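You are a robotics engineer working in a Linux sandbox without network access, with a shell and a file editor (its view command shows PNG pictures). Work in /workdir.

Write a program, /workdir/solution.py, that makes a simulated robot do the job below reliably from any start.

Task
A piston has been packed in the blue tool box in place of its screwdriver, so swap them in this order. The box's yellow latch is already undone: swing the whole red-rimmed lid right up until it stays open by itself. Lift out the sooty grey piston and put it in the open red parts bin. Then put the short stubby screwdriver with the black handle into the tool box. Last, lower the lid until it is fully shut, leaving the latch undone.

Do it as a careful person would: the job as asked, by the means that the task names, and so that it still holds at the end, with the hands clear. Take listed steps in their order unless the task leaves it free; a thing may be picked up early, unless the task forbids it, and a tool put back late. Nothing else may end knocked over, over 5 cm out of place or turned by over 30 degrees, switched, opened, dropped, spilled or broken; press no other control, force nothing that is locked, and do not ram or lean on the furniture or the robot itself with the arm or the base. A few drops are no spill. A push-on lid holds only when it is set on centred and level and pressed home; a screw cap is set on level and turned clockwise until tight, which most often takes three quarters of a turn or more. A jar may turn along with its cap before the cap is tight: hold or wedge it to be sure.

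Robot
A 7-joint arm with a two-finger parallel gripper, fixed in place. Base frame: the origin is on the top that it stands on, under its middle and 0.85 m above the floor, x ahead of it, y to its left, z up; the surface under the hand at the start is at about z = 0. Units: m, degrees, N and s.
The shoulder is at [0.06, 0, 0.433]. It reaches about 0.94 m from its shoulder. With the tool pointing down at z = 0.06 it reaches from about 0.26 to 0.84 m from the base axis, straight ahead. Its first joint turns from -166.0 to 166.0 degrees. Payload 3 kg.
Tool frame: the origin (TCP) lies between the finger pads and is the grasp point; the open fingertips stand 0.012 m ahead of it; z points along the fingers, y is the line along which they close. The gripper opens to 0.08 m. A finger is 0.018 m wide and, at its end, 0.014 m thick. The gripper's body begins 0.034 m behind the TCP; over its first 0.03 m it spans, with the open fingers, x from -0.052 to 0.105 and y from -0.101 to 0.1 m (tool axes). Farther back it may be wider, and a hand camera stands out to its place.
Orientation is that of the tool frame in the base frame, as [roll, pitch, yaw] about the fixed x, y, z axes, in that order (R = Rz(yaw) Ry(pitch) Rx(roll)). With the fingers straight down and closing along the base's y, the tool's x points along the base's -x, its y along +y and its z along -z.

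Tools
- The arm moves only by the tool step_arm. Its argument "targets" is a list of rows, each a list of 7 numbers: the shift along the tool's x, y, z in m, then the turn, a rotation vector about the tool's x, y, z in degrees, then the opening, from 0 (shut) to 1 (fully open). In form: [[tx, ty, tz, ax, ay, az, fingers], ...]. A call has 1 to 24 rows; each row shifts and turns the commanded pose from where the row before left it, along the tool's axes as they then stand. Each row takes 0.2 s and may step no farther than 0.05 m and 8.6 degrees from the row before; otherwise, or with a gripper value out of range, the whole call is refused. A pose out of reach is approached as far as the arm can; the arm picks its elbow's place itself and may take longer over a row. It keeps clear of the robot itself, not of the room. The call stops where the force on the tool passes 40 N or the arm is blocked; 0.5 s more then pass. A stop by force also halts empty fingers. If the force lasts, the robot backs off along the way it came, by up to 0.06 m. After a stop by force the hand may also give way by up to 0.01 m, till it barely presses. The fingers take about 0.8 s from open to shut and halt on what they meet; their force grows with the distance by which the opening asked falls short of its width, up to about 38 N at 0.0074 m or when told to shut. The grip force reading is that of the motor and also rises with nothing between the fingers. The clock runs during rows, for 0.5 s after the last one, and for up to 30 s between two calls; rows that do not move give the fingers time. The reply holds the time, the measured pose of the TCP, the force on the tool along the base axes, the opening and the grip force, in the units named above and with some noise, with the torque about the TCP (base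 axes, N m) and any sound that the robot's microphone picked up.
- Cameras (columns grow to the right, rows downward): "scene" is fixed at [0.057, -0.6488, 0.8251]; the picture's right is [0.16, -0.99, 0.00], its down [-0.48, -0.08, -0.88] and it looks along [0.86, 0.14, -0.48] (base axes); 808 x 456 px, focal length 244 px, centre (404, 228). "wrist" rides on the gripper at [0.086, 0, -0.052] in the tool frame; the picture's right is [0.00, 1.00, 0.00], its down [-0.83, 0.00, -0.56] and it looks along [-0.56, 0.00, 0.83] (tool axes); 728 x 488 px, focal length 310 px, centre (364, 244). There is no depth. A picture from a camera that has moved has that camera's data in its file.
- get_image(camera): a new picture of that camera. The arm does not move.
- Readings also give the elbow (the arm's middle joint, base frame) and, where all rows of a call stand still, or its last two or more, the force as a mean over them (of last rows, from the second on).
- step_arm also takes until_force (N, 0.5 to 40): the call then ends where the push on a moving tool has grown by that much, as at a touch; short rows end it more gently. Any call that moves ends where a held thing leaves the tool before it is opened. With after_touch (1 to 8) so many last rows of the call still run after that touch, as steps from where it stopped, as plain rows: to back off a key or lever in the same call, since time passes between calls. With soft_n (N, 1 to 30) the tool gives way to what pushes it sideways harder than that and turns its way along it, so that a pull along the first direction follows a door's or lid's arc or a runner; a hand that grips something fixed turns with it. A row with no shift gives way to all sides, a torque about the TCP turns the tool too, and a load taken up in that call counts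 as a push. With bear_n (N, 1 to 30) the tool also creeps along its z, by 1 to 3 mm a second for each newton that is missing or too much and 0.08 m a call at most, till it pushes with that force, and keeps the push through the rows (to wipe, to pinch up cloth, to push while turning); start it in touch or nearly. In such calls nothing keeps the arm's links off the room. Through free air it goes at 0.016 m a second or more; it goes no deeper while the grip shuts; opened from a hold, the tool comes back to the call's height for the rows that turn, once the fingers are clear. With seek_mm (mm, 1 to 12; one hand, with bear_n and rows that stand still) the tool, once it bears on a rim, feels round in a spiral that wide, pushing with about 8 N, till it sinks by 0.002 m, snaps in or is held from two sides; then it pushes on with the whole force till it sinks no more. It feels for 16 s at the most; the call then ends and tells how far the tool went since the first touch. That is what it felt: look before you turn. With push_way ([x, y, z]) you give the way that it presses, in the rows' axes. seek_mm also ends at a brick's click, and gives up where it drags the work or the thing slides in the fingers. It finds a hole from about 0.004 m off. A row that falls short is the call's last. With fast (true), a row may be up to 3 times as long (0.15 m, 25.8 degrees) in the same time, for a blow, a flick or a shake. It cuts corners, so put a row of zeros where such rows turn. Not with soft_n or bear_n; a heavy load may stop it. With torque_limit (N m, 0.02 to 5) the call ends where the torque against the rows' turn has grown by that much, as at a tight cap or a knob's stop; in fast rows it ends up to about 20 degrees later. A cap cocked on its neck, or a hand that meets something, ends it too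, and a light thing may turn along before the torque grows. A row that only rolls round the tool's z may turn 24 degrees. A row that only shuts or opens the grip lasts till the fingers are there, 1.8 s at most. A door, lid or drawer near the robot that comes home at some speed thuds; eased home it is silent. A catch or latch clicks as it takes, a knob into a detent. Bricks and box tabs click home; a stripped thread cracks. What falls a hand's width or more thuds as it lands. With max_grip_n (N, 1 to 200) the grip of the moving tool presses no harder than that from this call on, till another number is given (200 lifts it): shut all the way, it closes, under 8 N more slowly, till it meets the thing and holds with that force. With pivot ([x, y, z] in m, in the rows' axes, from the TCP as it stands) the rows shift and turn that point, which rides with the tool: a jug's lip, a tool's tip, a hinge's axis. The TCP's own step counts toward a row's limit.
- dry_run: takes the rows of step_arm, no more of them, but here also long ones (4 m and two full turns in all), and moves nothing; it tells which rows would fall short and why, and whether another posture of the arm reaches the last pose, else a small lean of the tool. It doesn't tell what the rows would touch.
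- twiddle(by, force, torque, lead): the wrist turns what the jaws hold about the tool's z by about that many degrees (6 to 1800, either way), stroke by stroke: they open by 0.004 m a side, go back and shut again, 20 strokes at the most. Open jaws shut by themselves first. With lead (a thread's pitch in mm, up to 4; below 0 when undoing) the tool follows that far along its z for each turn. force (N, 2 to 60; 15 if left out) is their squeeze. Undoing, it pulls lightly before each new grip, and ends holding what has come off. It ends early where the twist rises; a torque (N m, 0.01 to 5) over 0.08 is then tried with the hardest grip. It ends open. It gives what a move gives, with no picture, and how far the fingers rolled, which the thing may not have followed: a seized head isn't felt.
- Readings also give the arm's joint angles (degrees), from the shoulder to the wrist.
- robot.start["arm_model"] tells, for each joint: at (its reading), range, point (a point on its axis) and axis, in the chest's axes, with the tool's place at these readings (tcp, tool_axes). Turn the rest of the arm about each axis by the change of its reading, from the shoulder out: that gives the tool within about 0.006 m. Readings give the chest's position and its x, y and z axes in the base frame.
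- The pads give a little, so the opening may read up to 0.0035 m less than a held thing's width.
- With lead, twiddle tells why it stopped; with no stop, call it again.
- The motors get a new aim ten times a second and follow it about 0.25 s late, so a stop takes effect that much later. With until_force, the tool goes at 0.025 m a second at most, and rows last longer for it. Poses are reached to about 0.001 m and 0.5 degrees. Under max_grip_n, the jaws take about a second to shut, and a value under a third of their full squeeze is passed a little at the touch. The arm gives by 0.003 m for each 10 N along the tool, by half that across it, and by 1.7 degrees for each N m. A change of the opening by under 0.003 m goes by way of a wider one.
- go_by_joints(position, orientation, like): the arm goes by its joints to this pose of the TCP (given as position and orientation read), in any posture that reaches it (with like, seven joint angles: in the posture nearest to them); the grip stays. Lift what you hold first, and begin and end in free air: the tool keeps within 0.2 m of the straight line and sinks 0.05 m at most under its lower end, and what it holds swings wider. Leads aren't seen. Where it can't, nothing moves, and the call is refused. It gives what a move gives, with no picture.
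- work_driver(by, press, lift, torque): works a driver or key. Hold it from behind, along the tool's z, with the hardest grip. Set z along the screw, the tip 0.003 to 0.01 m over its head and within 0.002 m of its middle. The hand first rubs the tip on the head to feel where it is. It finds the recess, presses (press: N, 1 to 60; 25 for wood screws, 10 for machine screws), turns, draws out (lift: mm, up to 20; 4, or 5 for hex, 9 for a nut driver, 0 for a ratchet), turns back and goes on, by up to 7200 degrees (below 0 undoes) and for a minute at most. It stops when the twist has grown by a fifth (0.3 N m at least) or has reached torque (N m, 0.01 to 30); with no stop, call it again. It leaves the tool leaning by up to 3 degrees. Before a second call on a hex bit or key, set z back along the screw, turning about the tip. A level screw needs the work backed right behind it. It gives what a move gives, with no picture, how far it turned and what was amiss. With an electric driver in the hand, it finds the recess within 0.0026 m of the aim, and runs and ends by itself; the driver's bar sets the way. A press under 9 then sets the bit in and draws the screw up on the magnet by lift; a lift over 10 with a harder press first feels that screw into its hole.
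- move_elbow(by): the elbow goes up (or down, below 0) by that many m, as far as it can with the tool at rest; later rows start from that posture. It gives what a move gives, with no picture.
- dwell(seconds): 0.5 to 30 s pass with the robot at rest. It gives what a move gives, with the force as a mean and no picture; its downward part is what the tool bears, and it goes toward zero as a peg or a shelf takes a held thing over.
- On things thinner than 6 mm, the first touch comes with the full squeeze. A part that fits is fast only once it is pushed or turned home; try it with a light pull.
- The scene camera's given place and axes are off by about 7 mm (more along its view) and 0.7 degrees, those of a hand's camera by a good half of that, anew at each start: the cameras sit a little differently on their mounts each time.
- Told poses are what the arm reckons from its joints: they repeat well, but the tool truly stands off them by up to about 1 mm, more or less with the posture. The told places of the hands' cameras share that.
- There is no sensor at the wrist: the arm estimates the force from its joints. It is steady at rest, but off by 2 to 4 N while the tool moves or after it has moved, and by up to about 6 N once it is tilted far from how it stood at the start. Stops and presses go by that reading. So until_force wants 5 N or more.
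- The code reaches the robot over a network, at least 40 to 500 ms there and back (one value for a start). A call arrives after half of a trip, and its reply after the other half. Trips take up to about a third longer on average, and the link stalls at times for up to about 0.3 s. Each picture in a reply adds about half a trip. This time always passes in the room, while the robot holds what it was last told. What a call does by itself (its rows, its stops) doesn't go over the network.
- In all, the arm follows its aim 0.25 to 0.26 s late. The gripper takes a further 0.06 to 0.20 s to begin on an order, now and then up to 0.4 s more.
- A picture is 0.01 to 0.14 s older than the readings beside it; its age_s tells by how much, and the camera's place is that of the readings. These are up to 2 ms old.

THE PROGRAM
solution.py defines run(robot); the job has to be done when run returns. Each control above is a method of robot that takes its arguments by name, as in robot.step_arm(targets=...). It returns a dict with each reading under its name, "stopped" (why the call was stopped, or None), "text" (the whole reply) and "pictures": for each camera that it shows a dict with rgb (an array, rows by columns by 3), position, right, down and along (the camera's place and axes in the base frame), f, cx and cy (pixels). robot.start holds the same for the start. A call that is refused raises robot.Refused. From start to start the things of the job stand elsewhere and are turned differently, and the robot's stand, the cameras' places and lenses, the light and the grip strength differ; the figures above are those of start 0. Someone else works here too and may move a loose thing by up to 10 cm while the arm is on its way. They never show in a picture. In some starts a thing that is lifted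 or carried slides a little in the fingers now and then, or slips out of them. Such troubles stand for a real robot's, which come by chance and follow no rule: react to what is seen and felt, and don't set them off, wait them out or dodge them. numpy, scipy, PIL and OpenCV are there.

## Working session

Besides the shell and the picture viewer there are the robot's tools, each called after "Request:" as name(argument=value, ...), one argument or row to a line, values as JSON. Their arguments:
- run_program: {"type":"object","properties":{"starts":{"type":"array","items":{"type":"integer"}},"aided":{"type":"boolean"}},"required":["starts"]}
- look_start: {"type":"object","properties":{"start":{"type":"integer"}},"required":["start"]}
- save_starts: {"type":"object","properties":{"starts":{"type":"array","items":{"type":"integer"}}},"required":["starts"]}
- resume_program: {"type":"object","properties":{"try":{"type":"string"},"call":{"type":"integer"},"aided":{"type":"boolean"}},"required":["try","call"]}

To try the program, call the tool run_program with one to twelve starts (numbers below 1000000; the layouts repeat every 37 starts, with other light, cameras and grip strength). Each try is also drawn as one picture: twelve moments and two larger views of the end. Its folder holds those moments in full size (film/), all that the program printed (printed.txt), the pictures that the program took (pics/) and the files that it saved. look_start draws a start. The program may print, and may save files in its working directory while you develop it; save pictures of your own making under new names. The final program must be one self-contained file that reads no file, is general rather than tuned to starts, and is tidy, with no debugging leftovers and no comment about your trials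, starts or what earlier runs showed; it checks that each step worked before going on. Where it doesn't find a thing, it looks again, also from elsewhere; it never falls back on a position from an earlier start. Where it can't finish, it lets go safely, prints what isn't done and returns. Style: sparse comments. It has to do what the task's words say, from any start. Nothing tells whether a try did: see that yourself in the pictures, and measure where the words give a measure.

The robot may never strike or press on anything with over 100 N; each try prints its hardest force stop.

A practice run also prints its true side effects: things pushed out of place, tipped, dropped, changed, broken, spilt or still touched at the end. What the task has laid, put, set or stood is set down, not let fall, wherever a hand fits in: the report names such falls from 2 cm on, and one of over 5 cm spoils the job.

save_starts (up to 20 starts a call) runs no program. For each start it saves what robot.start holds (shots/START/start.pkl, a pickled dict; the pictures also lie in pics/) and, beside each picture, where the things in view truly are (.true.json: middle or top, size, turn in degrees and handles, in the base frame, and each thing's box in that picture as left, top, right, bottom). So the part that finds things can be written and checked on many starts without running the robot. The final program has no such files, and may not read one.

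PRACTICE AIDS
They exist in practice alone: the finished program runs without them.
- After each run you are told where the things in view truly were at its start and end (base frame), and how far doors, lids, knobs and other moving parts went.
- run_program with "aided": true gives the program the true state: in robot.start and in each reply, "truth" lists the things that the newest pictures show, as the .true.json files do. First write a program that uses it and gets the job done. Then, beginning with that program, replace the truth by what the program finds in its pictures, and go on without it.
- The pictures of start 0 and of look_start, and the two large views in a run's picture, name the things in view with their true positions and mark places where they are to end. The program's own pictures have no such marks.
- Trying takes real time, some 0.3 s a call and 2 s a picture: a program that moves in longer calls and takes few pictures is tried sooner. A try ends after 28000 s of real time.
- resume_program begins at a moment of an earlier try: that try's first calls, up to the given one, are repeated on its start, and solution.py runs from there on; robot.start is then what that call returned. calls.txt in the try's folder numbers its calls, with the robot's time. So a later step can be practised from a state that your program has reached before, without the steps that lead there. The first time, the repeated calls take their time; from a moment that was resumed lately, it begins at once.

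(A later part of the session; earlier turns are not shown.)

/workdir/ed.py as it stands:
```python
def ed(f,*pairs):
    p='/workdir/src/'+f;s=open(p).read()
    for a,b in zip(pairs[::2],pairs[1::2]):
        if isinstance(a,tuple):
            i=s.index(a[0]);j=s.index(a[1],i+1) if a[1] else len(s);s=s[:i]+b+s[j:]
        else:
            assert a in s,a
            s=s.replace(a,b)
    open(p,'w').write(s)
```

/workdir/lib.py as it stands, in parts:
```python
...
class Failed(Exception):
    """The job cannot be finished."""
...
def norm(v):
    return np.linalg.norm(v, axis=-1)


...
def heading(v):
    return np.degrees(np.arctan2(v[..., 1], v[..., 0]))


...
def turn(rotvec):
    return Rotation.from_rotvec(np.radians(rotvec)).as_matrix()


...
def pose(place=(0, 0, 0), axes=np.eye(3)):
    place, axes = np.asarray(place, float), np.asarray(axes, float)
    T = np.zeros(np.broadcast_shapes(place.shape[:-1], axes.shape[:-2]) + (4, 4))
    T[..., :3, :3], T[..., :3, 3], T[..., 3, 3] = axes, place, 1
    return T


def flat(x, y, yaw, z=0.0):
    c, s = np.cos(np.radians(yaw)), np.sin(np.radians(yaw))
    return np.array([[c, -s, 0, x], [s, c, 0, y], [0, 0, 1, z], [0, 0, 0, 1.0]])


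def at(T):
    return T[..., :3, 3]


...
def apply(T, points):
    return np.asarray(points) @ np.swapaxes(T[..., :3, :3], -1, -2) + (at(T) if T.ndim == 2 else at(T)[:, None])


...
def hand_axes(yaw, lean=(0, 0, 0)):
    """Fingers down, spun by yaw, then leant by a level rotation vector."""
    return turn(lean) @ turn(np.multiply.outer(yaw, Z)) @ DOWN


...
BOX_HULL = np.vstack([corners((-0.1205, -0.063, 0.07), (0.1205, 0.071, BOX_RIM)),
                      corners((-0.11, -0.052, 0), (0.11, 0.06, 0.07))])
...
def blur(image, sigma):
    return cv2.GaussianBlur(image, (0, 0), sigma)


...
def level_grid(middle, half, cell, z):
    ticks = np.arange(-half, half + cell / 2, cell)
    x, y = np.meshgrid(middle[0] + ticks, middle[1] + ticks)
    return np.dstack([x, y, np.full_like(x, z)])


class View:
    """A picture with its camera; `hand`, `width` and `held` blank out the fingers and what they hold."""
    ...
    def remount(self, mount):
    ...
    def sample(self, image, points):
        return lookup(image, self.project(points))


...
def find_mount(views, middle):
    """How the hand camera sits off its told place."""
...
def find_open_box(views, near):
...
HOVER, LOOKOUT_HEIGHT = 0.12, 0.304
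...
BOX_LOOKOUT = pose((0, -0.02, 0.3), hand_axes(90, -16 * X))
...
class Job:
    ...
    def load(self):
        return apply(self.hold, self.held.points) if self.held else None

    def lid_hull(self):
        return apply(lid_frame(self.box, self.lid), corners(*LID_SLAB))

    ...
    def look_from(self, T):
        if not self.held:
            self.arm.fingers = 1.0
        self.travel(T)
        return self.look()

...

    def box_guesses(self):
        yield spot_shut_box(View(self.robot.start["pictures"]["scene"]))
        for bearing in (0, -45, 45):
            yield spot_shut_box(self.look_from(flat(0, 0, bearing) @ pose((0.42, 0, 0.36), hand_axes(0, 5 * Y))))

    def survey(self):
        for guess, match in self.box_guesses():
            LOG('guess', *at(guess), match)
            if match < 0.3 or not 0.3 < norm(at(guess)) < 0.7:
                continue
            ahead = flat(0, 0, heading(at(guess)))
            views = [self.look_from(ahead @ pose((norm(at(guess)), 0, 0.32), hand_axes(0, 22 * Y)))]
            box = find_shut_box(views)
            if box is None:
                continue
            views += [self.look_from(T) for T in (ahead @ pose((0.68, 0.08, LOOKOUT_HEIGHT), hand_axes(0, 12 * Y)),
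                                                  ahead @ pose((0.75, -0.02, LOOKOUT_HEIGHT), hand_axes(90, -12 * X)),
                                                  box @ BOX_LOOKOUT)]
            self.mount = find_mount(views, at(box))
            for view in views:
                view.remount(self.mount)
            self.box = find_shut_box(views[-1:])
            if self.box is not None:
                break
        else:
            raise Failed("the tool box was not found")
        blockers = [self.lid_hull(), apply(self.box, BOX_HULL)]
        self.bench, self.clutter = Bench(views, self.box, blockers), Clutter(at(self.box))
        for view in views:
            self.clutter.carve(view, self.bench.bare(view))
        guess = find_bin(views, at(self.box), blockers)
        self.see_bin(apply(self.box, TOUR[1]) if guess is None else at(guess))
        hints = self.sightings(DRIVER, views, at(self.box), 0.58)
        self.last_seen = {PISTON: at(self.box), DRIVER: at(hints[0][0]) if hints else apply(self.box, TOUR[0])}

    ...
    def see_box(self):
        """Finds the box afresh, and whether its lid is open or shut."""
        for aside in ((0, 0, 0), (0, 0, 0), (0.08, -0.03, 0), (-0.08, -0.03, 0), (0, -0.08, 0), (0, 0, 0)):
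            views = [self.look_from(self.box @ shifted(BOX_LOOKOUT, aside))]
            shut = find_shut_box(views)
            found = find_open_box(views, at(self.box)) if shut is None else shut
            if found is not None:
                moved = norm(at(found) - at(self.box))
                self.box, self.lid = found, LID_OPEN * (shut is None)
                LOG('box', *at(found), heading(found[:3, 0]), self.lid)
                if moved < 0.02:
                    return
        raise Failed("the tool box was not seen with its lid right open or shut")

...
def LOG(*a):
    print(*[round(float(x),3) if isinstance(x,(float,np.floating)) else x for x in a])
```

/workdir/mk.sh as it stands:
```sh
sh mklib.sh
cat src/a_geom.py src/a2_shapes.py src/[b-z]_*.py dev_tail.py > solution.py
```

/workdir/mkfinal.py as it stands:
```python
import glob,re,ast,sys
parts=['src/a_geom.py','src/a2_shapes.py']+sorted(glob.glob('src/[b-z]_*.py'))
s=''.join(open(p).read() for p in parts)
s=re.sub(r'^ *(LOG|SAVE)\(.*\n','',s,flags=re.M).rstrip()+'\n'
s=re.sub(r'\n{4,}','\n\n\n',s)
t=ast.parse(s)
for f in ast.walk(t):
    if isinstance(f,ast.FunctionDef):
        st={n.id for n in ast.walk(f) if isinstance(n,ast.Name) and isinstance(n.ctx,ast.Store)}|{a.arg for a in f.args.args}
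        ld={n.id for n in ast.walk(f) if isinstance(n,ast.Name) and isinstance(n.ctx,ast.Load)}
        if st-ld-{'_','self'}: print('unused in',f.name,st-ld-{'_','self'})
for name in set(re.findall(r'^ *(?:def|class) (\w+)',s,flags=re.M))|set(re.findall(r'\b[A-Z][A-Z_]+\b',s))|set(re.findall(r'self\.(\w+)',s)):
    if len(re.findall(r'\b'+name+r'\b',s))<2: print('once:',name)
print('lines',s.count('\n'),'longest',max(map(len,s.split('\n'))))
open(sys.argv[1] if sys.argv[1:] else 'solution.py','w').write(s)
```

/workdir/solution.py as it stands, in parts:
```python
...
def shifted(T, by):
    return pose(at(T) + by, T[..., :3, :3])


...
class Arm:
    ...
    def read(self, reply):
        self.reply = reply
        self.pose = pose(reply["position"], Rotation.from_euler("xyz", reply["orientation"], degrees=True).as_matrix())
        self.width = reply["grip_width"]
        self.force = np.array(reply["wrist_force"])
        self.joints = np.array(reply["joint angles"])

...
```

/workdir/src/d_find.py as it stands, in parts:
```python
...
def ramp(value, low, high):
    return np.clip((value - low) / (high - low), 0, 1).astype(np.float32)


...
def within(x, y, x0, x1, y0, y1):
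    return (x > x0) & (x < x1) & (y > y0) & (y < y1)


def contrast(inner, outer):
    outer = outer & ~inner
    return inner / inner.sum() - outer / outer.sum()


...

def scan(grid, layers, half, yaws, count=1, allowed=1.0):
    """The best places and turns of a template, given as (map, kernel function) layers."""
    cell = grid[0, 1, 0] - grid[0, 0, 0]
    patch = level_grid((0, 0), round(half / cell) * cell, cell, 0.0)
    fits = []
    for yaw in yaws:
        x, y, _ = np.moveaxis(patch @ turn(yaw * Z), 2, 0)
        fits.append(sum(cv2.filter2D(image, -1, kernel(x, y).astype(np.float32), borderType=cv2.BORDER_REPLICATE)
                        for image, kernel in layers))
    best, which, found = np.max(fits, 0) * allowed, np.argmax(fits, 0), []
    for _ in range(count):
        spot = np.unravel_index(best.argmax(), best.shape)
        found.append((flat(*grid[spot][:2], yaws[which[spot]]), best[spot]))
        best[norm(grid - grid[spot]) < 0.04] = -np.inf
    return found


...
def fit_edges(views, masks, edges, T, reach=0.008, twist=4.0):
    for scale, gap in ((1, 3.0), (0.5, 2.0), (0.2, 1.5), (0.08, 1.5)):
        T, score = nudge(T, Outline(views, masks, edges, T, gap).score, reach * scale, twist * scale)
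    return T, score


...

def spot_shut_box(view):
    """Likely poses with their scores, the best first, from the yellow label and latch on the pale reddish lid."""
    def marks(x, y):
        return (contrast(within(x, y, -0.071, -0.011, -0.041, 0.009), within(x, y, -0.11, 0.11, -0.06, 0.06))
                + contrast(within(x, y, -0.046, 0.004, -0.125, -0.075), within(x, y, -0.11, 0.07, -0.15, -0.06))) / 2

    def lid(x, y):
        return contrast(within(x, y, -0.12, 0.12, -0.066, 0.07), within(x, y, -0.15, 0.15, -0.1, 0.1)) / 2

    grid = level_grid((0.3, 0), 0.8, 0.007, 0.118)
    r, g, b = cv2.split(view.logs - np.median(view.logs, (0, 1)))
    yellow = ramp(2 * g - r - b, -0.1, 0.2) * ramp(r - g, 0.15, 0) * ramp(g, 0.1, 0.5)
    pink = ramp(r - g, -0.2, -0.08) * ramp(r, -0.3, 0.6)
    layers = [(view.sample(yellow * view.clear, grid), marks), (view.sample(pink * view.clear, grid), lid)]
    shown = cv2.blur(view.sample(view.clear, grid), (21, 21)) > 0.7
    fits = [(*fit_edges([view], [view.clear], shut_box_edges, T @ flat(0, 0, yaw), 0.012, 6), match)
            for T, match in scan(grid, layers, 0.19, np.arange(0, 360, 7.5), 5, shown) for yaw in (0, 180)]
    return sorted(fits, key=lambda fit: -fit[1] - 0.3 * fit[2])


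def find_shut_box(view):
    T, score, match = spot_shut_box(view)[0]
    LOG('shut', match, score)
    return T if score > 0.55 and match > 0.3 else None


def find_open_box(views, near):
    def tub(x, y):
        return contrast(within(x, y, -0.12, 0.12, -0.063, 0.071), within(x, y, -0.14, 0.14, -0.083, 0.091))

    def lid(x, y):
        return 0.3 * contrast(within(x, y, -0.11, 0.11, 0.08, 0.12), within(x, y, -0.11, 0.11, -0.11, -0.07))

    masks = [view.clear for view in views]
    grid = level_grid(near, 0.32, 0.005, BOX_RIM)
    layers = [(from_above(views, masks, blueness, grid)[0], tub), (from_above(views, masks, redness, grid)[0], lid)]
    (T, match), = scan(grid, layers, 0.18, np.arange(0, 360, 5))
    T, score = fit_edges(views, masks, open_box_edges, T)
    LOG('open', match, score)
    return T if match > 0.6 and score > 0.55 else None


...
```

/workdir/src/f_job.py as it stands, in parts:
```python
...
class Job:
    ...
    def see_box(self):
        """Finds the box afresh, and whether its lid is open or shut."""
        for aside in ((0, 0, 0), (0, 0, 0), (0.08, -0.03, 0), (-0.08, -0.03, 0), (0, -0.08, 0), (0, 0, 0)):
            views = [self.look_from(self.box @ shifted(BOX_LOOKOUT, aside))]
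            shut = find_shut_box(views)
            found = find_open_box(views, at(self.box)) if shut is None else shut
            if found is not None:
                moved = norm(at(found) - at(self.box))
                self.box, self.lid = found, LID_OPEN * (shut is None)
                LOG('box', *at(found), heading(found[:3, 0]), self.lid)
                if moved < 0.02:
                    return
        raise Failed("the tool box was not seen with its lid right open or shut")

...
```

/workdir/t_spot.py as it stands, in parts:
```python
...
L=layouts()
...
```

```bash
cd /workdir && cat > e.py <<'E'
from ed import ed
ed('d_find.py',
('def scan(grid','    best, which, found'),
'''def scan(grid, layers, half, yaws, count=1, allowed=1.0, merge=sum):
    """The best places and turns of a template, given as (map, kernel function) layers."""
    cell = grid[0, 1, 0] - grid[0, 0, 0]
    patch = level_grid((0, 0), round(half / cell) * cell, cell, 0.0)
    fits = []
    for yaw in yaws:
        x, y, _ = np.moveaxis(patch @ turn(yaw * Z), 2, 0)
        fits.append(merge([cv2.filter2D(image, -1, kernel(x, y).astype(np.float32), borderType=cv2.BORDER_REPLICATE)
                           for image, kernel in layers]))
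''',
('def spot_shut_box(view):','def find_open_box'),
'''def spot_shut_box(view):
    """Likely poses with their scores, the best first, from the yellow label and latch on the pale reddish lid."""
    def label(x, y):
        return contrast(within(x, y, -0.071, -0.011, -0.041, 0.009), within(x, y, -0.11, 0.11, -0.06, 0.06))

    def latch(x, y):
        return contrast(within(x, y, -0.046, 0.004, -0.125, -0.075), within(x, y, -0.11, 0.07, -0.15, -0.06))

    def lid(x, y):
        return contrast(within(x, y, -0.12, 0.12, -0.066, 0.07), within(x, y, -0.15, 0.15, -0.1, 0.1))

    def together(matches):
        return np.sqrt(np.maximum(matches, 0)).mean(0) ** 2

    grid = level_grid((0.3, 0), 0.8, 0.007, 0.118)
    r, g, b = cv2.split(view.logs - np.median(view.logs, (0, 1)))
    yellow = view.sample(ramp(2 * g - r - b, -0.1, 0.2) * ramp(r - g, 0.15, 0) * ramp(g, 0.1, 0.5) * view.clear, grid)
    pink = view.sample(ramp(r - g, -0.2, -0.08) * ramp(r, -0.3, 0.6) * view.clear, grid)
    shown = cv2.blur(view.sample(view.clear, grid), (21, 21)) > 0.7
    guesses = scan(grid, [(yellow, label), (yellow, latch), (pink, lid)], 0.19, np.arange(0, 360, 7.5), 5, shown, together)
    fits = [(*fit_edges([view], [view.clear], shut_box_edges, T @ flat(0, 0, yaw), 0.012, 6), match)
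            for T, match in guesses for yaw in (0, 180)]
    return sorted(fits, key=lambda fit: -fit[1] - 0.3 * fit[2])


def find_shut_box(view):
    T, score, match = spot_shut_box(view)[0]
    LOG('shut', match, score)
    return T if score > 0.55 and match > 0.3 else None


''')
E
python e.py; sh mk.sh
(python t_spot2.py scene id hi warm cool > o1.txt &  python t_spot2.py wrist id hi warm cool > o2.txt; wait); cat o1.txt o2.txt; cat > t_b.py <<'E'
from t_spot import *
print(sorted((round(float(heading(at(B)))),round(float(norm(at(B))),2)) for B,_,_ in L.values()))
E
python t_b.py
```

```text
   id 1004 [(0, 0.75, 0.58, 38), (0, 0.58, 0.58, 46), (0, 0.58, 0.36, 53)]
   id 1066 [(0, 0.48, 0.23, 72), (0, 0.47, 0.23, 65), (0, 0.45, 0.29, 35)]
   id 28 [(0, 0.9, 0.63, 41), (0, 0.8, 0.41, 40), (0, 0.73, 0.41, 51)]
scene id 137 ok 134 edge [0.72 0.8  0.88] match [0.41 0.59 0.68] false edge [0.56 0.65 0.71] false match [0.37 0.45 0.51] t 0.55
   hi 1089 [(0, 0.57, 0.32, 73), (0, 0.51, 0.32, 70), (0, 0.49, 0.27, 35)]
   hi 2 [(1, 0.61, 0.33, 10), (1, 0.59, 0.29, 6), (0, 0.58, 0.27, 454)]
   hi 215 [(1, 0.75, 0.39, 8), (0, 0.51, 0.39, 15), (0, 0.35, 0.34, 981)]
scene hi 70 ok 69 edge [0.61 0.75 0.82] match [0.33 0.48 0.67] false edge [0.55 0.64 0.65] false match [0.39 0.47 0.52] t 0.52
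scene warm 70 ok 70 edge [0.75 0.81 0.88] match [0.52 0.59 0.69] false edge [0.56 0.65 0.67] false match [0.4  0.47 0.5 ] t 0.52
scene cool 70 ok 70 edge [0.71 0.8  0.88] match [0.5  0.59 0.67] false edge [0.56 0.65 0.66] false match [0.39 0.45 0.51] t 0.52
   id 026_start117/1 [(1, 0.52, 0.51, 4), (0, 0.36, 0.51, 4), (0, 0.31, 0.32, 114)]
   id 036_start202/1 [(1, 0.57, 0.43, 5), (0, 0.44, 0.43, 8), (0, 0.3, 0.21, 39)]
   id 040_start215/5 [(0, 0.34, 0.3, 139), (0, 0.31, 0.3, 23), (0, 0.28, 0.32, 208)]
wrist id 182 ok 181 edge [0.52 0.62 0.76] match [0.43 0.51 0.59] false edge [0.34 0.41 0.5 ] false match [0.35 0.43 0.44] t 0.54
   hi 015_start6/1 [(1, 0.53, 0.26, 6), (0, 0.42, 0.26, 5), (0, 0.36, 0.18, 69)]
   hi 016_start7/1 [(1, 0.65, 0.26, 3), (0, 0.45, 0.26, 7), (0, 0.34, 0.21, 70)]
   hi 019_start31/1 [(1, 0.71, 0.19, 3), (0, 0.45, 0.19, 7), (0, 0.32, 0.18, 66)]
   hi 023_start51/1 [(1, 0.61, 0.28, 2), (0, 0.43, 0.28, 2), (0, 0.35, 0.24, 72)]
   hi 025_start138/1 [(1, 0.57, 0.28, 3), (0, 0.41, 0.28, 5), (0, 0.29, 0.17, 52)]
   hi 026_start117/1 [(1, 0.49, 0.5, 4), (0, 0.37, 0.5, 4), (0, 0.35, 0.27, 70)]
   hi 026_start129/1 [(1, 0.48, 0.16, 5), (0, 0.4, 0.16, 5), (0, 0.27, 0.12, 32)]
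   hi 026_start148/1 [(1, 0.53, 0.51, 6), (0, 0.4, 0.51, 7), (0, 0.29, 0.3, 128)]
   hi 036_start194/1 [(1, 0.5, 0.16, 1), (0, 0.41, 0.16, 5), (0, 0.32, 0.12, 66)]
   hi 036_start202/1 [(1, 0.59, 0.27, 5), (0, 0.43, 0.27, 6), (0, 0.32, 0.19, 74)]
   hi 036_start204/1 [(1, 0.56, 0.28, 5), (0, 0.43, 0.28, 10), (0, 0.3, 0.19, 53)]
   hi 036_start210/1 [(1, 0.6, 0.32, 3), (0, 0.43, 0.32, 3), (0, 0.34, 0.22, 74)]
   hi 040_start213/1 [(0, 0.43, 0.15, 6), (1, 0.33, 0.15, 16), (0, 0.29, 0.13, 68)]
   hi 040_start215/3 [(1, 0.52, 0.32, 4), (0, 0.4, 0.32, 4), (0, 0.27, 0.29, 61)]
   hi 040_start215/5 [(0, 0.25, 0.34, 200), (0, 0.25, 0.28, 251), (0, 0.25, 0.3, 258)]
wrist hi 98 ok 96 edge [0.48 0.53 0.71] match [0.16 0.27 0.58] false edge [0.32 0.38 0.42] false match [0.32 0.38 0.41] t 0.52
   warm 026_start117/1 [(1, 0.52, 0.51, 4), (0, 0.36, 0.51, 4), (0, 0.31, 0.36, 114)]
   warm 040_start215/5 [(0, 0.36, 0.3, 139), (0, 0.31, 0.33, 120), (0, 0.28, 0.31, 187)]
wrist warm 98 ok 97 edge [0.52 0.59 0.74] match [0.42 0.51 0.57] false edge [0.32 0.38 0.42] false match [0.32 0.39 0.42] t 0.52
   cool 026_start117/1 [(1, 0.52, 0.51, 4), (0, 0.36, 0.51, 4), (0, 0.31, 0.32, 114)]
   cool 026_start129/1 [(1, 0.56, 0.53, 5), (0, 0.42, 0.53, 4), (0, 0.27, 0.32, 124)]
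   cool 040_start215/5 [(0, 0.3, 0.31, 120), (0, 0.28, 0.37, 80), (0, 0.28, 0.32, 208)]
wrist cool 98 ok 97 edge [0.52 0.6  0.74] match [0.43 0.49 0.56] false edge [0.32 0.38 0.42] false match [0.31 0.38 0.4 ] t 0.57
[(-45, 0.55), (0, 0.45), (0, 0.45), (0, 0.45), (0, 0.45), (0, 0.45), (0, 0.45), (0, 0.45), (0, 0.45), (0, 0.45), (0, 0.45), (0, 0.45), (0, 0.45), (0, 0.45), (0, 0.45), (0, 0.45), (0, 0.55), (0, 0.55), (0, 0.55), (0, 0.55), (0, 0.55), (0, 0.55), (0, 0.55), (0, 0.55), (0, 0.55), (0, 0.55), (0, 0.55), (0, 0.55), (0, 0.55), (0, 0.55), (0, 0.55), (0, 0.55), (0, 0.55), (0, 0.55), (0, 0.55), (0, 0.6), (0, 0.6)]
```

```bash
cd /workdir && cat > e.py <<'E'
from ed import ed
ed('d_find.py',
('def spot_shut_box(view):','    def label'),
'''def find_shut_box(view, sure_score=0.55):
    """The box by the yellow label and latch on its pale reddish lid."""
''',
('    return sorted(fits, key=lambda fit: -fit[1] - 0.3','def find_open_box'),
'''    T, score, _ = max(fits, key=lambda fit: fit[1] + 0.3 * fit[2])
    LOG('shut', _, score, *at(T)[:2])
    return T if score > sure_score else None


''')
ed('f_job.py',
('    def box_guesses','        blockers = [self.lid_hull(), apply(self.box, BOX_HULL)]\n        self.bench'),
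'''    def views_round_box(self, near):
        """Finds the box near that place and sets the camera's mount by pictures of the bench around it."""
        for _ in range(2):
            if not 0.3 < norm(near) < 0.7:
                return None
            view = self.look_from(flat(0, 0, heading(near)) @ pose((norm(near), 0, 0.32), hand_axes(0, 22 * Y)))
            box = find_shut_box(view, 0.44)
            if box is None:
                return None
            near, aimed = at(box), near
            if norm(near - aimed) < 0.1:
                break
        ahead = flat(0, 0, heading(near))
        views = [view] + [self.look_from(T) for T in (ahead @ pose((0.68, 0.08, LOOKOUT_HEIGHT), hand_axes(0, 12 * Y)),
                                                      ahead @ pose((0.75, -0.02, LOOKOUT_HEIGHT), hand_axes(90, -12 * X)),
                                                      box @ BOX_LOOKOUT)]
        self.mount = find_mount(views, near)
        for view in views:
            view.remount(self.mount)
        self.box = find_shut_box(views[-1])
        return None if self.box is None else views

    def survey(self):
        guess = at(find_shut_box(View(self.robot.start["pictures"]["scene"]), -1))
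        for near in [guess, 0.88 * guess, *(turn(bearing * Z) @ X / 2 for bearing in (0, -20, -40, 20, -60, 40))]:
            try:
                views = self.views_round_box(near)
            except Setback:
                continue
            if views:
                break
        else:
            raise Failed("the tool box was not found")
''',
'shut = find_shut_box(views)','shut = find_shut_box(views[0])')
E
python e.py; sh mk.sh; cat > t_spot3.py <<'E'
from t_spot import *
import lib
last={}
lib.LOG=lambda k,*a:last.__setitem__(k,a)
par=int(sys.argv[1]);R=[]
for k,d in enumerate(sorted(glob.glob('runs/0*'))):
    if int(d[5:8])<15 or k%2!=par: continue
    for p in glob.glob(d+'/p*.pkl'):
        x=pickle.load(open(p,'rb'))
        if x.get('box') is None or norm(at(x['box']@BOX_LOOKOUT)-at(x['T']))>.02 or 'held' not in x: continue
        v=View(x['pic'],x['T'],x['w'],x['mount'],x['held'])
        find_shut_box(v);find_open_box([v],at(x['box']))
        R.append((p,*last['shut'][:2],*last['open']))
pickle.dump(R,open(f'r{par}.pkl','wb'))
E
(python t_spot3.py 0 & python t_spot3.py 1; wait); python - <<'E'
import pickle,numpy as np
R=pickle.load(open('/workdir/r0.pkl','rb'))+pickle.load(open('/workdir/r1.pkl','rb'))
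A=np.array([r[1:] for r in R],float);op=(A[:,2]>.6)&(A[:,3]>.55)
for n,m in(('open',op),('shut',~op)):
    print(n,m.sum());print(np.percentile(A[m],[0,2,50,98,100],axis=0).T.round(2))
print([(r[0],*np.round(r[1:],2).tolist()) for r,o in zip(R,op) if (o and r[2]>.48) or (not o and r[2]<.66)])
E
```

```text
open 244
[[0.18 0.19 0.25 0.32 0.37]
 [0.19 0.28 0.34 0.45 0.49]
 [0.84 1.06 1.11 1.16 1.19]
 [0.9  0.92 0.95 0.95 0.96]]
shut 156
[[0.56 0.57 0.64 0.68 0.68]
 [0.69 0.71 0.79 0.83 0.85]
 [0.17 0.21 0.3  0.3  0.31]
 [0.1  0.11 0.28 0.42 0.45]]
[('runs/023_start67/p22.pkl', 0.2, 0.48, 1.12, 0.95), ('runs/025_start114/p9.pkl', 0.21, 0.49, 1.12, 0.95), ('runs/036_start206/p15.pkl', 0.26, 0.48, 1.13, 0.95)]
```

```bash
cd /workdir && cat > e.py <<'E'
from ed import ed
ed('d_find.py','sure_score=0.55):','sure_score=0.58):')
ed('f_job.py',
'''            views = [self.look_from(self.box @ shifted(BOX_LOOKOUT, aside))]
            shut = find_shut_box(views[0])
            found = find_open_box(views, at(self.box)) if shut is None else shut
''','''            view = self.look_from(self.box @ shifted(BOX_LOOKOUT, aside))
            opened = find_open_box([view], at(self.box))
            found = find_shut_box(view) if opened is None else opened
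''','LID_OPEN * (shut is None)','LID_OPEN * (opened is not None)')
E
python e.py; sh mk.sh; python -c "import ast;ast.parse(open('solution.py').read())"; python mkfinal.py /tmp/f.py
```

```text
once: TM_CCOEFF_NORMED
once: BORDER_REPLICATE
once: INTER_LINEAR
once: CC_STAT_AREA
once: MORPH_ELLIPSE
lines 1625 longest 129
```

Request:
run_program(
  starts=[213,215,1001,1083,1008,1051,1066,1013],
)

```text
start 213: the program ran to its end; ended at 223 s after 107 calls; force stops 0; side effects: none; picture: runs/046_start213/film.png
truly, at the start (base frame, m): tool box lid middle [0.55, 0.004, 0.096], turned to -0.0 degrees (shut 0.0, open 100.0); stubby screwdriver middle [0.732, -0.017, 0.017], turned 5.0 degrees; degreaser bottle trigger middle [0.241, 0.29, 0.18], turned to -0.0 degrees (shut 0.0, open 20.0); bottom right small-parts cabinet drawer middle [0.196, 0.545, 0.449], slid to 0.0 (shut 0.0, open 0.125); third right small-parts cabinet drawer middle [0.196, 0.545, 0.522], slid to 0.0 (shut 0.0, open 0.125); degreaser bottle middle [0.27, 0.3, 0.112], turned 20.0 degrees; second right small-parts cabinet drawer middle [0.196, 0.545, 0.595], slid to 0.0 (shut 0.0, open 0.125); bottom third small-parts cabinet drawer middle [0.099, 0.545, 0.449], slid to 0.0 (shut 0.0, open 0.125); third third small-parts cabinet drawer middle [0.099, 0.545, 0.522], slid to 0.0 (shut 0.0, open 0.125); measuring jug middle [0.47, 0.3, 0.073], turned 20.0 degrees; new spark plug middle [0.28, 0.16, 0.044], turned 0.0 degrees; second third small-parts cabinet drawer middle [0.099, 0.545, 0.595], slid to 0.0 (shut 0.0, open 0.125); new air filter middle [0.45, 0.15, 0.027], turned 4.0 degrees; spark plug stand middle [0.28, 0.16, 0.011], turned 0.0 degrees
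truly, at the end (base frame, m): tool box lid middle [0.553, 0.003, 0.096], turned to -0.0 degrees (shut 0.0, open 100.0); clear organiser cover middle [0.554, 0.003, 0.118], turned to -0.0 degrees (shut 0.0, open 85.0); left red clip middle [0.577, -0.067, 0.104], turned to -0.0 degrees (shut 0.0, open 80.0); yellow latch middle [0.531, -0.094, 0.101], turned to 78.0 degrees (shut 0.0, open 80.0); right red clip middle [0.627, -0.067, 0.104], turned to -0.0 degrees (shut 0.0, open 80.0); blue tool box middle [0.553, -0.001, 0.044], turned 0.0 degrees; open grease tin middle [0.59, 0.16, 0.018], turned 0.0 degrees; new air filter middle [0.45, 0.15, 0.027], turned 4.0 degrees; parts bin middle [0.751, 0.205, 0.063], turned 4.0 degrees; measuring jug middle [0.47, 0.3, 0.073], turned 20.0 degrees; new spark plug middle [0.28, 0.16, 0.044], turned 0.0 degrees; spark plug stand middle [0.28, 0.16, 0.011], turned 0.0 degrees
truly, parts that move: tool box lid turns from 0 (shut) to 100 (open) degrees: -0 at the start, -0 to 100 on the way, -0 at the end; degreaser bottle trigger turns from 0 (shut) to 20 (open) degrees: -0 at the start, -0 to -0 on the way, -0 at the end; bottom right small-parts cabinet drawer slides from 0 (shut) to 125 (open) mm: 0 at the start, 0 to 0 on the way, 0 at the end; third right small-parts cabinet drawer slides from 0 (shut) to 125 (open) mm: 0 at the start, 0 to 0 on the way, 0 at the end; second right small-parts cabinet drawer slides from 0 (shut) to 125 (open) mm: 0 at the start, 0 to 0 on the way, 0 at the end; bottom third small-parts cabinet drawer slides from 0 (shut) to 125 (open) mm: 0 at the start, 0 to 0 on the way, 0 at the end; third third small-parts cabinet drawer slides from 0 (shut) to 125 (open) mm: 0 at the start, 0 to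 0 on the way, 0 at the end; second third small-parts cabinet drawer slides from 0 (shut) to 125 (open) mm: 0 at the start, 0 to 0 on the way, 0 at the end

start 215: the program ran to its end; ended at 1105 s after 412 calls; force stops 0; side effects: none; picture: runs/046_start215/film.png
truly, at the start (base frame, m): tool box lid middle [0.392, -0.386, 0.096], turned to -0.0 degrees (shut 0.0, open 100.0); parts bin top [0.731, -0.421, 0.004], turned -149.0 degrees; stubby screwdriver middle [0.61, -0.677, 0.017], turned 23.0 degrees; degreaser bottle trigger middle [0.375, 0.034, 0.18], turned to -0.0 degrees (shut 0.0, open 20.0); measuring jug middle [0.544, -0.12, 0.073], turned -25.0 degrees; degreaser bottle middle [0.403, 0.021, 0.112], turned -25.0 degrees; new air filter middle [0.424, -0.212, 0.027], turned -41.0 degrees; new spark plug middle [0.311, -0.085, 0.044], turned -45.0 degrees; clear organiser cover middle [0.392, -0.387, 0.118], turned to -0.0 degrees (shut 0.0, open 85.0); spark plug stand middle [0.311, -0.085, 0.011], turned -45.0 degrees; lid middle [0.778, -0.057, 0.216], turned -35.0 degrees; kitchen scale tare button middle [0.572, -0.001, 0.019], slid to -0.0 (shut 0.0, open 0.002); open grease tin middle [0.53, -0.304, 0.018], turned -45.0 degrees; bottom right small-parts cabinet drawer middle [0.524, 0.247, 0.449], slid to 0.0 (shut 0.0, open 0.125); left red clip middle [0.36, -0.453, 0.104], turned to -0.0 degrees (shut 0.0, open 80.0); blue tool box middle [0.389, -0.389, 0.044], turned -45.0 degrees
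truly, at the end (base frame, m): tool box lid middle [0.453, -0.327, 0.156], turned to 100.0 degrees (shut 0.0, open 100.0); stubby screwdriver middle [0.609, -0.678, 0.017], turned 19.0 degrees; blue tool box top [0.39, -0.388, 0.004], turned -46.0 degrees; right red clip middle [0.52, -0.365, 0.222], turned to -0.0 degrees (shut 0.0, open 80.0); left red clip middle [0.485, -0.33, 0.222], turned to -0.0 degrees (shut 0.0, open 80.0); yellow latch middle [0.455, -0.296, 0.25], turned to 79.9 degrees (shut 0.0, open 80.0); clear organiser cover middle [0.47, -0.312, 0.152], turned to 0.4 degrees (shut 0.0, open 85.0); parts bin middle [0.731, -0.421, 0.063], turned -149.0 degrees; blue tool box middle [0.388, -0.391, 0.044], turned -46.0 degrees; open grease tin middle [0.53, -0.304, 0.018], turned -45.0 degrees
truly, parts that move: tool box lid turns from 0 (shut) to 100 (open) degrees: -0 at the start, -0 to 100 on the way, 100 at the end; degreaser bottle trigger turns from 0 (shut) to 20 (open) degrees: -0 at the start, -0 to -0 on the way, -0 at the end; clear organiser cover turns from 0 (shut) to 85 (open) degrees: -0 at the start, -0 to 0.4 on the way, 0.4 at the end; kitchen scale tare button slides from 0 (shut) to 2 (open) mm: -0 at the start, -0 to -0 on the way, -0 at the end; bottom right small-parts cabinet drawer slides from 0 (shut) to 125 (open) mm: 0 at the start, 0 to 0 on the way, 0 at the end; left red clip turns from 0 (shut) to 80 (open) degrees: -0 at the start, -0 to -0 on the way, -0 at the end; yellow latch turns from 0 (shut) to 80 (open) degrees: 79.8 at the start, 79.5 to 79.9 on the way, 79.9 at the end; right red clip turns from 0 (shut) to 80 (open) degrees: -0 at the start, -0 to -0 on the way, -0 at the end
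Stopped because the screwdriver could not be brought to its place. Not done: put the screwdriver into the tool box; shut the lid.

start 1001: the program ran to its end; ended at 323 s after 137 calls; force stops 0; side effects: none; picture: runs/046_start1001/film.png
truly, at the start (base frame, m): tool box lid middle [0.6, 0.004, 0.096], turned to -0.0 degrees (shut 0.0, open 100.0); stubby screwdriver middle [0.798, 0.079, 0.017], turned 139.0 degrees; degreaser bottle trigger middle [0.291, 0.29, 0.18], turned to -0.0 degrees (shut 0.0, open 20.0); clear organiser cover middle [0.601, 0.004, 0.118], turned to -0.0 degrees (shut 0.0, open 85.0); new spark plug middle [0.33, 0.16, 0.044], turned 0.0 degrees; yellow latch middle [0.579, -0.093, 0.102], turned to 79.8 degrees (shut 0.0, open 80.0); new air filter middle [0.5, 0.15, 0.027], turned 4.0 degrees; left red clip middle [0.624, -0.066, 0.104], turned to -0.0 degrees (shut 0.0, open 80.0); degreaser bottle middle [0.32, 0.3, 0.112], turned 20.0 degrees; measuring jug middle [0.52, 0.3, 0.073], turned 20.0 degrees; spark plug stand middle [0.33, 0.16, 0.011], turned 0.0 degrees; right red clip middle [0.674, -0.066, 0.104], turned to -0.0 degrees (shut 0.0, open 80.0); blue tool box middle [0.6, 0.0, 0.044], turned 0.0 degrees
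truly, at the end (base frame, m): tool box lid middle [0.593, 0.002, 0.096], turned to -0.0 degrees (shut 0.0, open 100.0); sooty piston middle [0.725, 0.243, 0.028], turned -82.0 degrees; parts bin top [0.77, 0.27, 0.004], turned 0.0 degrees; clear organiser cover middle [0.594, 0.001, 0.118], turned to -0.0 degrees (shut 0.0, open 85.0); left red clip middle [0.617, -0.068, 0.104], turned to -0.0 degrees (shut 0.0, open 80.0); yellow latch middle [0.571, -0.095, 0.102], turned to 79.7 degrees (shut 0.0, open 80.0); right red clip middle [0.667, -0.068, 0.104], turned to -0.0 degrees (shut 0.0, open 80.0); blue tool box middle [0.593, -0.002, 0.044], turned 0.0 degrees; new air filter middle [0.5, 0.15, 0.027], turned 4.0 degrees; open grease tin middle [0.64, 0.16, 0.018], turned 0.0 degrees; measuring jug middle [0.52, 0.3, 0.073], turned 20.0 degrees; new spark plug middle [0.33, 0.16, 0.044], turned 0.0 degrees; spark plug stand middle [0.33, 0.16, 0.011], turned 0.0 degrees; parts bin middle [0.77, 0.27, 0.063], turned 0.0 degrees; degreaser bottle trigger middle [0.291, 0.29, 0.18], turned to -0.0 degrees (shut 0.0, open 20.0)
truly, parts that move: tool box lid turns from 0 (shut) to 100 (open) degrees: -0 at the start, -0 to 100 on the way, -0 at the end; degreaser bottle trigger turns from 0 (shut) to 20 (open) degrees: -0 at the start, -0 to -0 on the way, -0 at the end; clear organiser cover turns from 0 (shut) to 85 (open) degrees: -0 at the start, -0 to 0.4 on the way, -0 at the end; yellow latch turns from 0 (shut) to 80 (open) degrees: 79.8 at the start, 78.2 to 79.8 on the way, 79.7 at the end; left red clip turns from 0 (shut) to 80 (open) degrees: -0 at the start, -0 to -0 on the way, -0 at the end; right red clip turns from 0 (shut) to 80 (open) degrees: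 -0 at the start, -0 to -0 on the way, -0 at the end; kitchen scale tare button slides from 0 (shut) to 2 (open) mm: -0 at the start, -0 to -0 on the way, -0 at the end

start 1083: the program ran to its end; ended at 330 s after 146 calls; force stops 0; side effects: none; picture: runs/046_start1083/film.png
truly, at the start (base frame, m): tool box lid middle [0.45, 0.004, 0.096], turned to -0.0 degrees (shut 0.0, open 100.0); parts bin top [0.705, 0.219, 0.004], turned -118.0 degrees; stubby screwdriver middle [0.869, -0.001, 0.017], turned 110.0 degrees; lid middle [0.49, 0.51, 0.216], turned 10.0 degrees; measuring jug middle [0.37, 0.3, 0.073], turned 20.0 degrees; bottom right small-parts cabinet drawer middle [0.095, 0.545, 0.449], slid to 0.0 (shut 0.0, open 0.125); M10 nut middle [0.095, 0.547, 0.509], turned 70.0 degrees; third right small-parts cabinet drawer middle [0.095, 0.545, 0.522], slid to 0.0 (shut 0.0, open 0.125); second right small-parts cabinet drawer middle [0.095, 0.545, 0.595], slid to 0.0 (shut 0.0, open 0.125); degreaser bottle middle [0.17, 0.3, 0.112], turned 20.0 degrees; motor oil bottle middle [0.49, 0.51, 0.112], turned 10.0 degrees; clear organiser cover middle [0.451, 0.004, 0.118], turned to -0.0 degrees (shut 0.0, open 85.0)
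truly, at the end (base frame, m): tool box lid middle [0.448, 0.01, 0.096], turned to -0.0 degrees (shut 0.0, open 100.0); sooty piston middle [0.695, 0.264, 0.028], turned 162.0 degrees; clear organiser cover middle [0.45, 0.01, 0.118], turned to -0.0 degrees (shut 0.0, open 85.0); left red clip middle [0.473, -0.059, 0.104], turned to -0.0 degrees (shut 0.0, open 80.0); yellow latch middle [0.428, -0.087, 0.102], turned to 79.8 degrees (shut 0.0, open 80.0); right red clip middle [0.523, -0.059, 0.104], turned to -0.0 degrees (shut 0.0, open 80.0); blue tool box middle [0.448, 0.006, 0.044], turned 0.0 degrees; new air filter middle [0.35, 0.15, 0.027], turned 4.0 degrees; open grease tin middle [0.49, 0.16, 0.018], turned 0.0 degrees; measuring jug middle [0.37, 0.3, 0.073], turned 20.0 degrees; new spark plug middle [0.18, 0.16, 0.044], turned 0.0 degrees; spark plug stand middle [0.18, 0.16, 0.011], turned 0.0 degrees; parts bin middle [0.705, 0.219, 0.063], turned -118.0 degrees
truly, parts that move: tool box lid turns from 0 (shut) to 100 (open) degrees: -0 at the start, -0 to 100 on the way, -0 at the end; bottom right small-parts cabinet drawer slides from 0 (shut) to 125 (open) mm: 0 at the start, 0 to 0 on the way, 0 at the end; third right small-parts cabinet drawer slides from 0 (shut) to 125 (open) mm: 0 at the start, 0 to 0 on the way, 0 at the end; second right small-parts cabinet drawer slides from 0 (shut) to 125 (open) mm: 0 at the start, 0 to 0 on the way, 0 at the end; clear organiser cover turns from 0 (shut) to 85 (open) degrees: -0 at the start, -0 to 0.4 on the way, -0 at the end; left red clip turns from 0 (shut) to 80 (open) degrees: -0 at the start, -0 to -0 on the way, -0 at the end; right red clip turns from 0 (shut) to 80 (open) degrees: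 -0 at the start, -0 to -0 on the way, -0 at the end; yellow latch turns from 0 (shut) to 80 (open) degrees: 79.8 at the start, 76.8 to 80 on the way, 79.8 at the end

start 1008: the program ran to its end; ended at 236 s after 108 calls; force stops 0; side effects: none; picture: runs/046_start1008/film.png
truly, at the start (base frame, m): tool box lid middle [0.45, 0.004, 0.096], turned to -0.0 degrees (shut 0.0, open 100.0); parts bin top [0.634, 0.305, 0.004], turned 176.0 degrees; stubby screwdriver middle [0.886, 0.009, 0.017], turned 33.0 degrees; right red clip middle [0.524, -0.066, 0.104], turned to -0.0 degrees (shut 0.0, open 80.0); clear organiser cover middle [0.451, 0.004, 0.118], turned to -0.0 degrees (shut 0.0, open 85.0); left red clip middle [0.474, -0.066, 0.104], turned to -0.0 degrees (shut 0.0, open 80.0); yellow latch middle [0.429, -0.093, 0.102], turned to 79.8 degrees (shut 0.0, open 80.0); blue tool box middle [0.45, 0.0, 0.044], turned 0.0 degrees; open grease tin middle [0.49, 0.16, 0.018], turned 0.0 degrees; new air filter middle [0.35, 0.15, 0.027], turned 4.0 degrees
truly, at the end (base frame, m): tool box lid middle [0.451, 0.009, 0.096], turned to -0.0 degrees (shut 0.0, open 100.0); sooty piston middle [0.685, 0.329, 0.028], turned 96.0 degrees; clear organiser cover middle [0.452, 0.008, 0.118], turned to -0.0 degrees (shut 0.0, open 85.0); left red clip middle [0.474, -0.061, 0.104], turned to -0.0 degrees (shut 0.0, open 80.0); yellow latch middle [0.429, -0.088, 0.102], turned to 79.2 degrees (shut 0.0, open 80.0); right red clip middle [0.524, -0.061, 0.104], turned to -0.0 degrees (shut 0.0, open 80.0); blue tool box middle [0.451, 0.005, 0.044], turned 0.0 degrees; open grease tin middle [0.49, 0.16, 0.018], turned 0.0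 degrees; new air filter middle [0.35, 0.15, 0.027], turned 4.0 degrees; measuring jug middle [0.37, 0.3, 0.073], turned 20.0 degrees; new spark plug middle [0.18, 0.16, 0.044], turned 0.0 degrees; spark plug stand middle [0.18, 0.16, 0.011], turned 0.0 degrees; parts bin middle [0.634, 0.305, 0.063], turned 176.0 degrees
truly, parts that move: tool box lid turns from 0 (shut) to 100 (open) degrees: -0 at the start, -0 to 100 on the way, -0 at the end; right red clip turns from 0 (shut) to 80 (open) degrees: -0 at the start, -0 to -0 on the way, -0 at the end; clear organiser cover turns from 0 (shut) to 85 (open) degrees: -0 at the start, -0 to 0.4 on the way, -0 at the end; left red clip turns from 0 (shut) to 80 (open) degrees: -0 at the start, -0 to -0 on the way, -0 at the end; yellow latch turns from 0 (shut) to 80 (open) degrees: 79.8 at the start, 79.2 to 80 on the way, 79.2 at the end; kitchen scale tare button slides from 0 (shut) to 2 (open) mm: -0 at the start, -0 to -0 on the way, -0 at the end

start 1051: the program ran to its end; ended at 614 s after 231 calls; force stops 0; side effects: none; picture: runs/046_start1051/film.png
truly, at the start (base frame, m): tool box lid middle [0.45, 0.004, 0.096], turned to -0.0 degrees (shut 0.0, open 100.0); parts bin top [0.704, 0.153, 0.004], turned -3.0 degrees; stubby screwdriver middle [0.836, 0.005, 0.017], turned 101.0 degrees; lid middle [0.49, 0.51, 0.216], turned 10.0 degrees; bottom right small-parts cabinet drawer middle [0.095, 0.545, 0.449], slid to 0.0 (shut 0.0, open 0.125); third right small-parts cabinet drawer middle [0.095, 0.545, 0.522], slid to 0.0 (shut 0.0, open 0.125); second right small-parts cabinet drawer middle [0.095, 0.545, 0.595], slid to 0.0 (shut 0.0, open 0.125); measuring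 jug middle [0.37, 0.3, 0.073], turned 20.0 degrees; motor oil bottle middle [0.49, 0.51, 0.112], turned 10.0 degrees; bottom third small-parts cabinet drawer middle [-0.002, 0.545, 0.449], slid to 0.0 (shut 0.0, open 0.125); third third small-parts cabinet drawer middle [-0.002, 0.545, 0.522], slid to 0.0 (shut 0.0, open 0.125); degreaser bottle middle [0.17, 0.3, 0.112], turned 20.0 degrees; ultrasonic bath plug middle [0.15, 0.618, 0.16], turned 0.0 degrees; second third small-parts cabinet drawer middle [-0.002, 0.545, 0.595], slid to 0.0 (shut 0.0, open 0.125); kitchen scale tare button middle [0.305, 0.404, 0.019], slid to -0.0 (shut 0.0, open 0.002)
truly, at the end (base frame, m): tool box lid middle [0.45, 0.007, 0.096], turned to -0.0 degrees (shut 0.0, open 100.0); sooty piston middle [0.661, 0.141, 0.028], turned -87.0 degrees; parts bin top [0.704, 0.153, 0.004], turned -3.0 degrees; clear organiser cover middle [0.452, 0.007, 0.118], turned to -0.0 degrees (shut 0.0, open 85.0); left red clip middle [0.474, -0.062, 0.104], turned to -0.0 degrees (shut 0.0, open 80.0); yellow latch middle [0.429, -0.089, 0.102], turned to 79.4 degrees (shut 0.0, open 80.0); right red clip middle [0.524, -0.063, 0.104], turned to -0.0 degrees (shut 0.0, open 80.0); blue tool box middle [0.45, 0.004, 0.044], turned -1.0 degrees; open grease tin middle [0.49, 0.16, 0.018], turned 0.0 degrees; new air filter middle [0.35, 0.15, 0.027], turned 4.0 degrees; measuring jug middle [0.37, 0.3, 0.073], turned 20.0 degrees; parts bin middle [0.704, 0.153, 0.063], turned -3.0 degrees; new spark plug middle [0.18, 0.16, 0.044], turned 0.0 degrees; spark plug stand middle [0.18, 0.16, 0.011], turned 0.0 degrees
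truly, parts that move: tool box lid turns from 0 (shut) to 100 (open) degrees: -0 at the start, -0 to 100 on the way, -0 at the end; bottom right small-parts cabinet drawer slides from 0 (shut) to 125 (open) mm: 0 at the start, 0 to 0 on the way, 0 at the end; third right small-parts cabinet drawer slides from 0 (shut) to 125 (open) mm: 0 at the start, 0 to 0 on the way, 0 at the end; second right small-parts cabinet drawer slides from 0 (shut) to 125 (open) mm: 0 at the start, 0 to 0 on the way, 0 at the end; bottom third small-parts cabinet drawer slides from 0 (shut) to 125 (open) mm: 0 at the start, 0 to 0 on the way, 0 at the end; third third small-parts cabinet drawer slides from 0 (shut) to 125 (open) mm: 0 at the start, 0 to 0 on the way, 0 at the end; second third small-parts cabinet drawer slides from 0 (shut) to 125 (open) mm: 0 at the start, 0 to 0 on the way, 0 at the end; kitchen scale tare button slides from 0 (shut) to 2 (open) mm: -0 at the start, -0 to -0 on the way, -0 at the end

start 1066: the program ran to its end; ended at 727 s after 286 calls; force stops 0; side effects: none; picture: runs/046_start1066/film.png
truly, at the start (base frame, m): tool box lid middle [0.392, -0.386, 0.096], turned to -0.0 degrees (shut 0.0, open 100.0); parts bin top [0.731, -0.421, 0.004], turned -149.0 degrees; stubby screwdriver middle [0.61, -0.677, 0.017], turned 23.0 degrees; clear organiser cover middle [0.393, -0.387, 0.118], turned to -0.0 degrees (shut 0.0, open 85.0); yellow latch middle [0.309, -0.44, 0.102], turned to 79.8 degrees (shut 0.0, open 80.0); left red clip middle [0.36, -0.452, 0.104], turned to -0.0 degrees (shut 0.0, open 80.0); right red clip middle [0.395, -0.488, 0.104], turned to -0.0 degrees (shut 0.0, open 80.0); blue tool box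 middle [0.389, -0.389, 0.044], turned -45.0 degrees; new air filter middle [0.424, -0.212, 0.027], turned -41.0 degrees; new spark plug middle [0.311, -0.085, 0.044], turned -45.0 degrees; degreaser bottle trigger middle [0.375, 0.034, 0.18], turned to -0.0 degrees (shut 0.0, open 20.0); open grease tin middle [0.53, -0.304, 0.018], turned -45.0 degrees
truly, at the end (base frame, m): tool box lid middle [0.388, -0.387, 0.096], turned to -0.0 degrees (shut 0.0, open 100.0); sooty piston middle [0.741, -0.354, 0.028], turned 114.0 degrees; parts bin top [0.732, -0.421, 0.004], turned -149.0 degrees; clear organiser cover middle [0.389, -0.388, 0.118], turned to -0.0 degrees (shut 0.0, open 85.0); left red clip middle [0.356, -0.453, 0.104], turned to -0.0 degrees (shut 0.0, open 80.0); yellow latch middle [0.305, -0.44, 0.101], turned to 78.3 degrees (shut 0.0, open 80.0); right red clip middle [0.391, -0.489, 0.104], turned to -0.0 degrees (shut 0.0, open 80.0); blue tool box middle [0.385, -0.39, 0.044], turned -45.0 degrees; new air filter middle [0.424, -0.212, 0.027], turned -41.0 degrees; open grease tin middle [0.53, -0.304, 0.018], turned -45.0 degrees; measuring jug middle [0.545, -0.12, 0.073], turned -25.0 degrees; new spark plug middle [0.311, -0.085, 0.044], turned -45.0 degrees; spark plug stand middle [0.311, -0.085, 0.011], turned -45.0 degrees; parts bin middle [0.732, -0.421, 0.063], turned -149.0 degrees
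truly, parts that move: tool box lid turns from 0 (shut) to 100 (open) degrees: -0 at the start, -0 to 100 on the way, -0 at the end; clear organiser cover turns from 0 (shut) to 85 (open) degrees: -0 at the start, -0 to 0.4 on the way, -0 at the end; yellow latch turns from 0 (shut) to 80 (open) degrees: 79.8 at the start, 76.9 to 79.8 on the way, 78.3 at the end; left red clip turns from 0 (shut) to 80 (open) degrees: -0 at the start, -0 to -0 on the way, -0 at the end; right red clip turns from 0 (shut) to 80 (open) degrees: -0 at the start, -0 to -0 on the way, -0 at the end; degreaser bottle trigger turns from 0 (shut) to 20 (open) degrees: -0 at the start, -0 to -0 on the way, -0 at the end; kitchen scale tare button slides from 0 (shut) to 2 (open) mm: -0 at the start, -0 to -0 on the way, -0 at the end

start 1013: the program ran to its end; ended at 307 s after 121 calls; force stops 0; side effects: none; picture: runs/046_start1013/film.png
truly, at the start (base frame, m): tool box lid middle [0.55, 0.004, 0.096], turned to -0.0 degrees (shut 0.0, open 100.0); stubby screwdriver middle [0.886, -0.013, 0.017], turned -83.0 degrees; yellow latch middle [0.529, -0.093, 0.102], turned to 79.8 degrees (shut 0.0, open 80.0); left red clip middle [0.574, -0.066, 0.104], turned to -0.0 degrees (shut 0.0, open 80.0); clear organiser cover middle [0.551, 0.004, 0.118], turned to -0.0 degrees (shut 0.0, open 85.0); right red clip middle [0.624, -0.066, 0.104], turned to -0.0 degrees (shut 0.0, open 80.0)
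truly, at the end (base frame, m): tool box lid middle [0.554, 0.002, 0.096], turned to -0.0 degrees (shut 0.0, open 100.0); sooty piston middle [0.82, 0.263, 0.028], turned -155.0 degrees; clear organiser cover middle [0.556, 0.002, 0.118], turned to -0.0 degrees (shut 0.0, open 85.0); left red clip middle [0.578, -0.068, 0.104], turned to 0.0 degrees (shut 0.0, open 80.0); yellow latch middle [0.532, -0.094, 0.102], turned to 78.8 degrees (shut 0.0, open 80.0); right red clip middle [0.628, -0.068, 0.104], turned to 0.0 degrees (shut 0.0, open 80.0); blue tool box middle [0.554, -0.002, 0.044], turned -1.0 degrees; open grease tin middle [0.59, 0.16, 0.018], turned 0.0 degrees; new air filter middle [0.45, 0.15, 0.027], turned 4.0 degrees; measuring jug middle [0.47, 0.3, 0.073], turned 20.0 degrees; new spark plug middle [0.28, 0.16, 0.044], turned 0.0 degrees; parts bin middle [0.814, 0.223, 0.063], turned 116.0 degrees; spark plug stand middle [0.28, 0.16, 0.011], turned 0.0 degrees
truly, parts that move: tool box lid turns from 0 (shut) to 100 (open) degrees: -0 at the start, -0 to 100 on the way, -0 at the end; yellow latch turns from 0 (shut) to 80 (open) degrees: 79.8 at the start, 78.1 to 79.8 on the way, 78.8 at the end; left red clip turns from 0 (shut) to 80 (open) degrees: -0 at the start, -0 to -0 on the way, 0 at the end; clear organiser cover turns from 0 (shut) to 85 (open) degrees: -0 at the start, -0 to 0.4 on the way, -0 at the end; right red clip turns from 0 (shut) to 80 (open) degrees: -0 at the start, -0 to -0 on the way, 0 at the end; kitchen scale tare button slides from 0 (shut) to 2 (open) mm: -0 at the start, -0 to -0 on the way, -0 at the end; degreaser bottle trigger turns from 0 (shut) to 20 (open) degrees: -0 at the start, -0 to -0 on the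 way, -0 at the end
```

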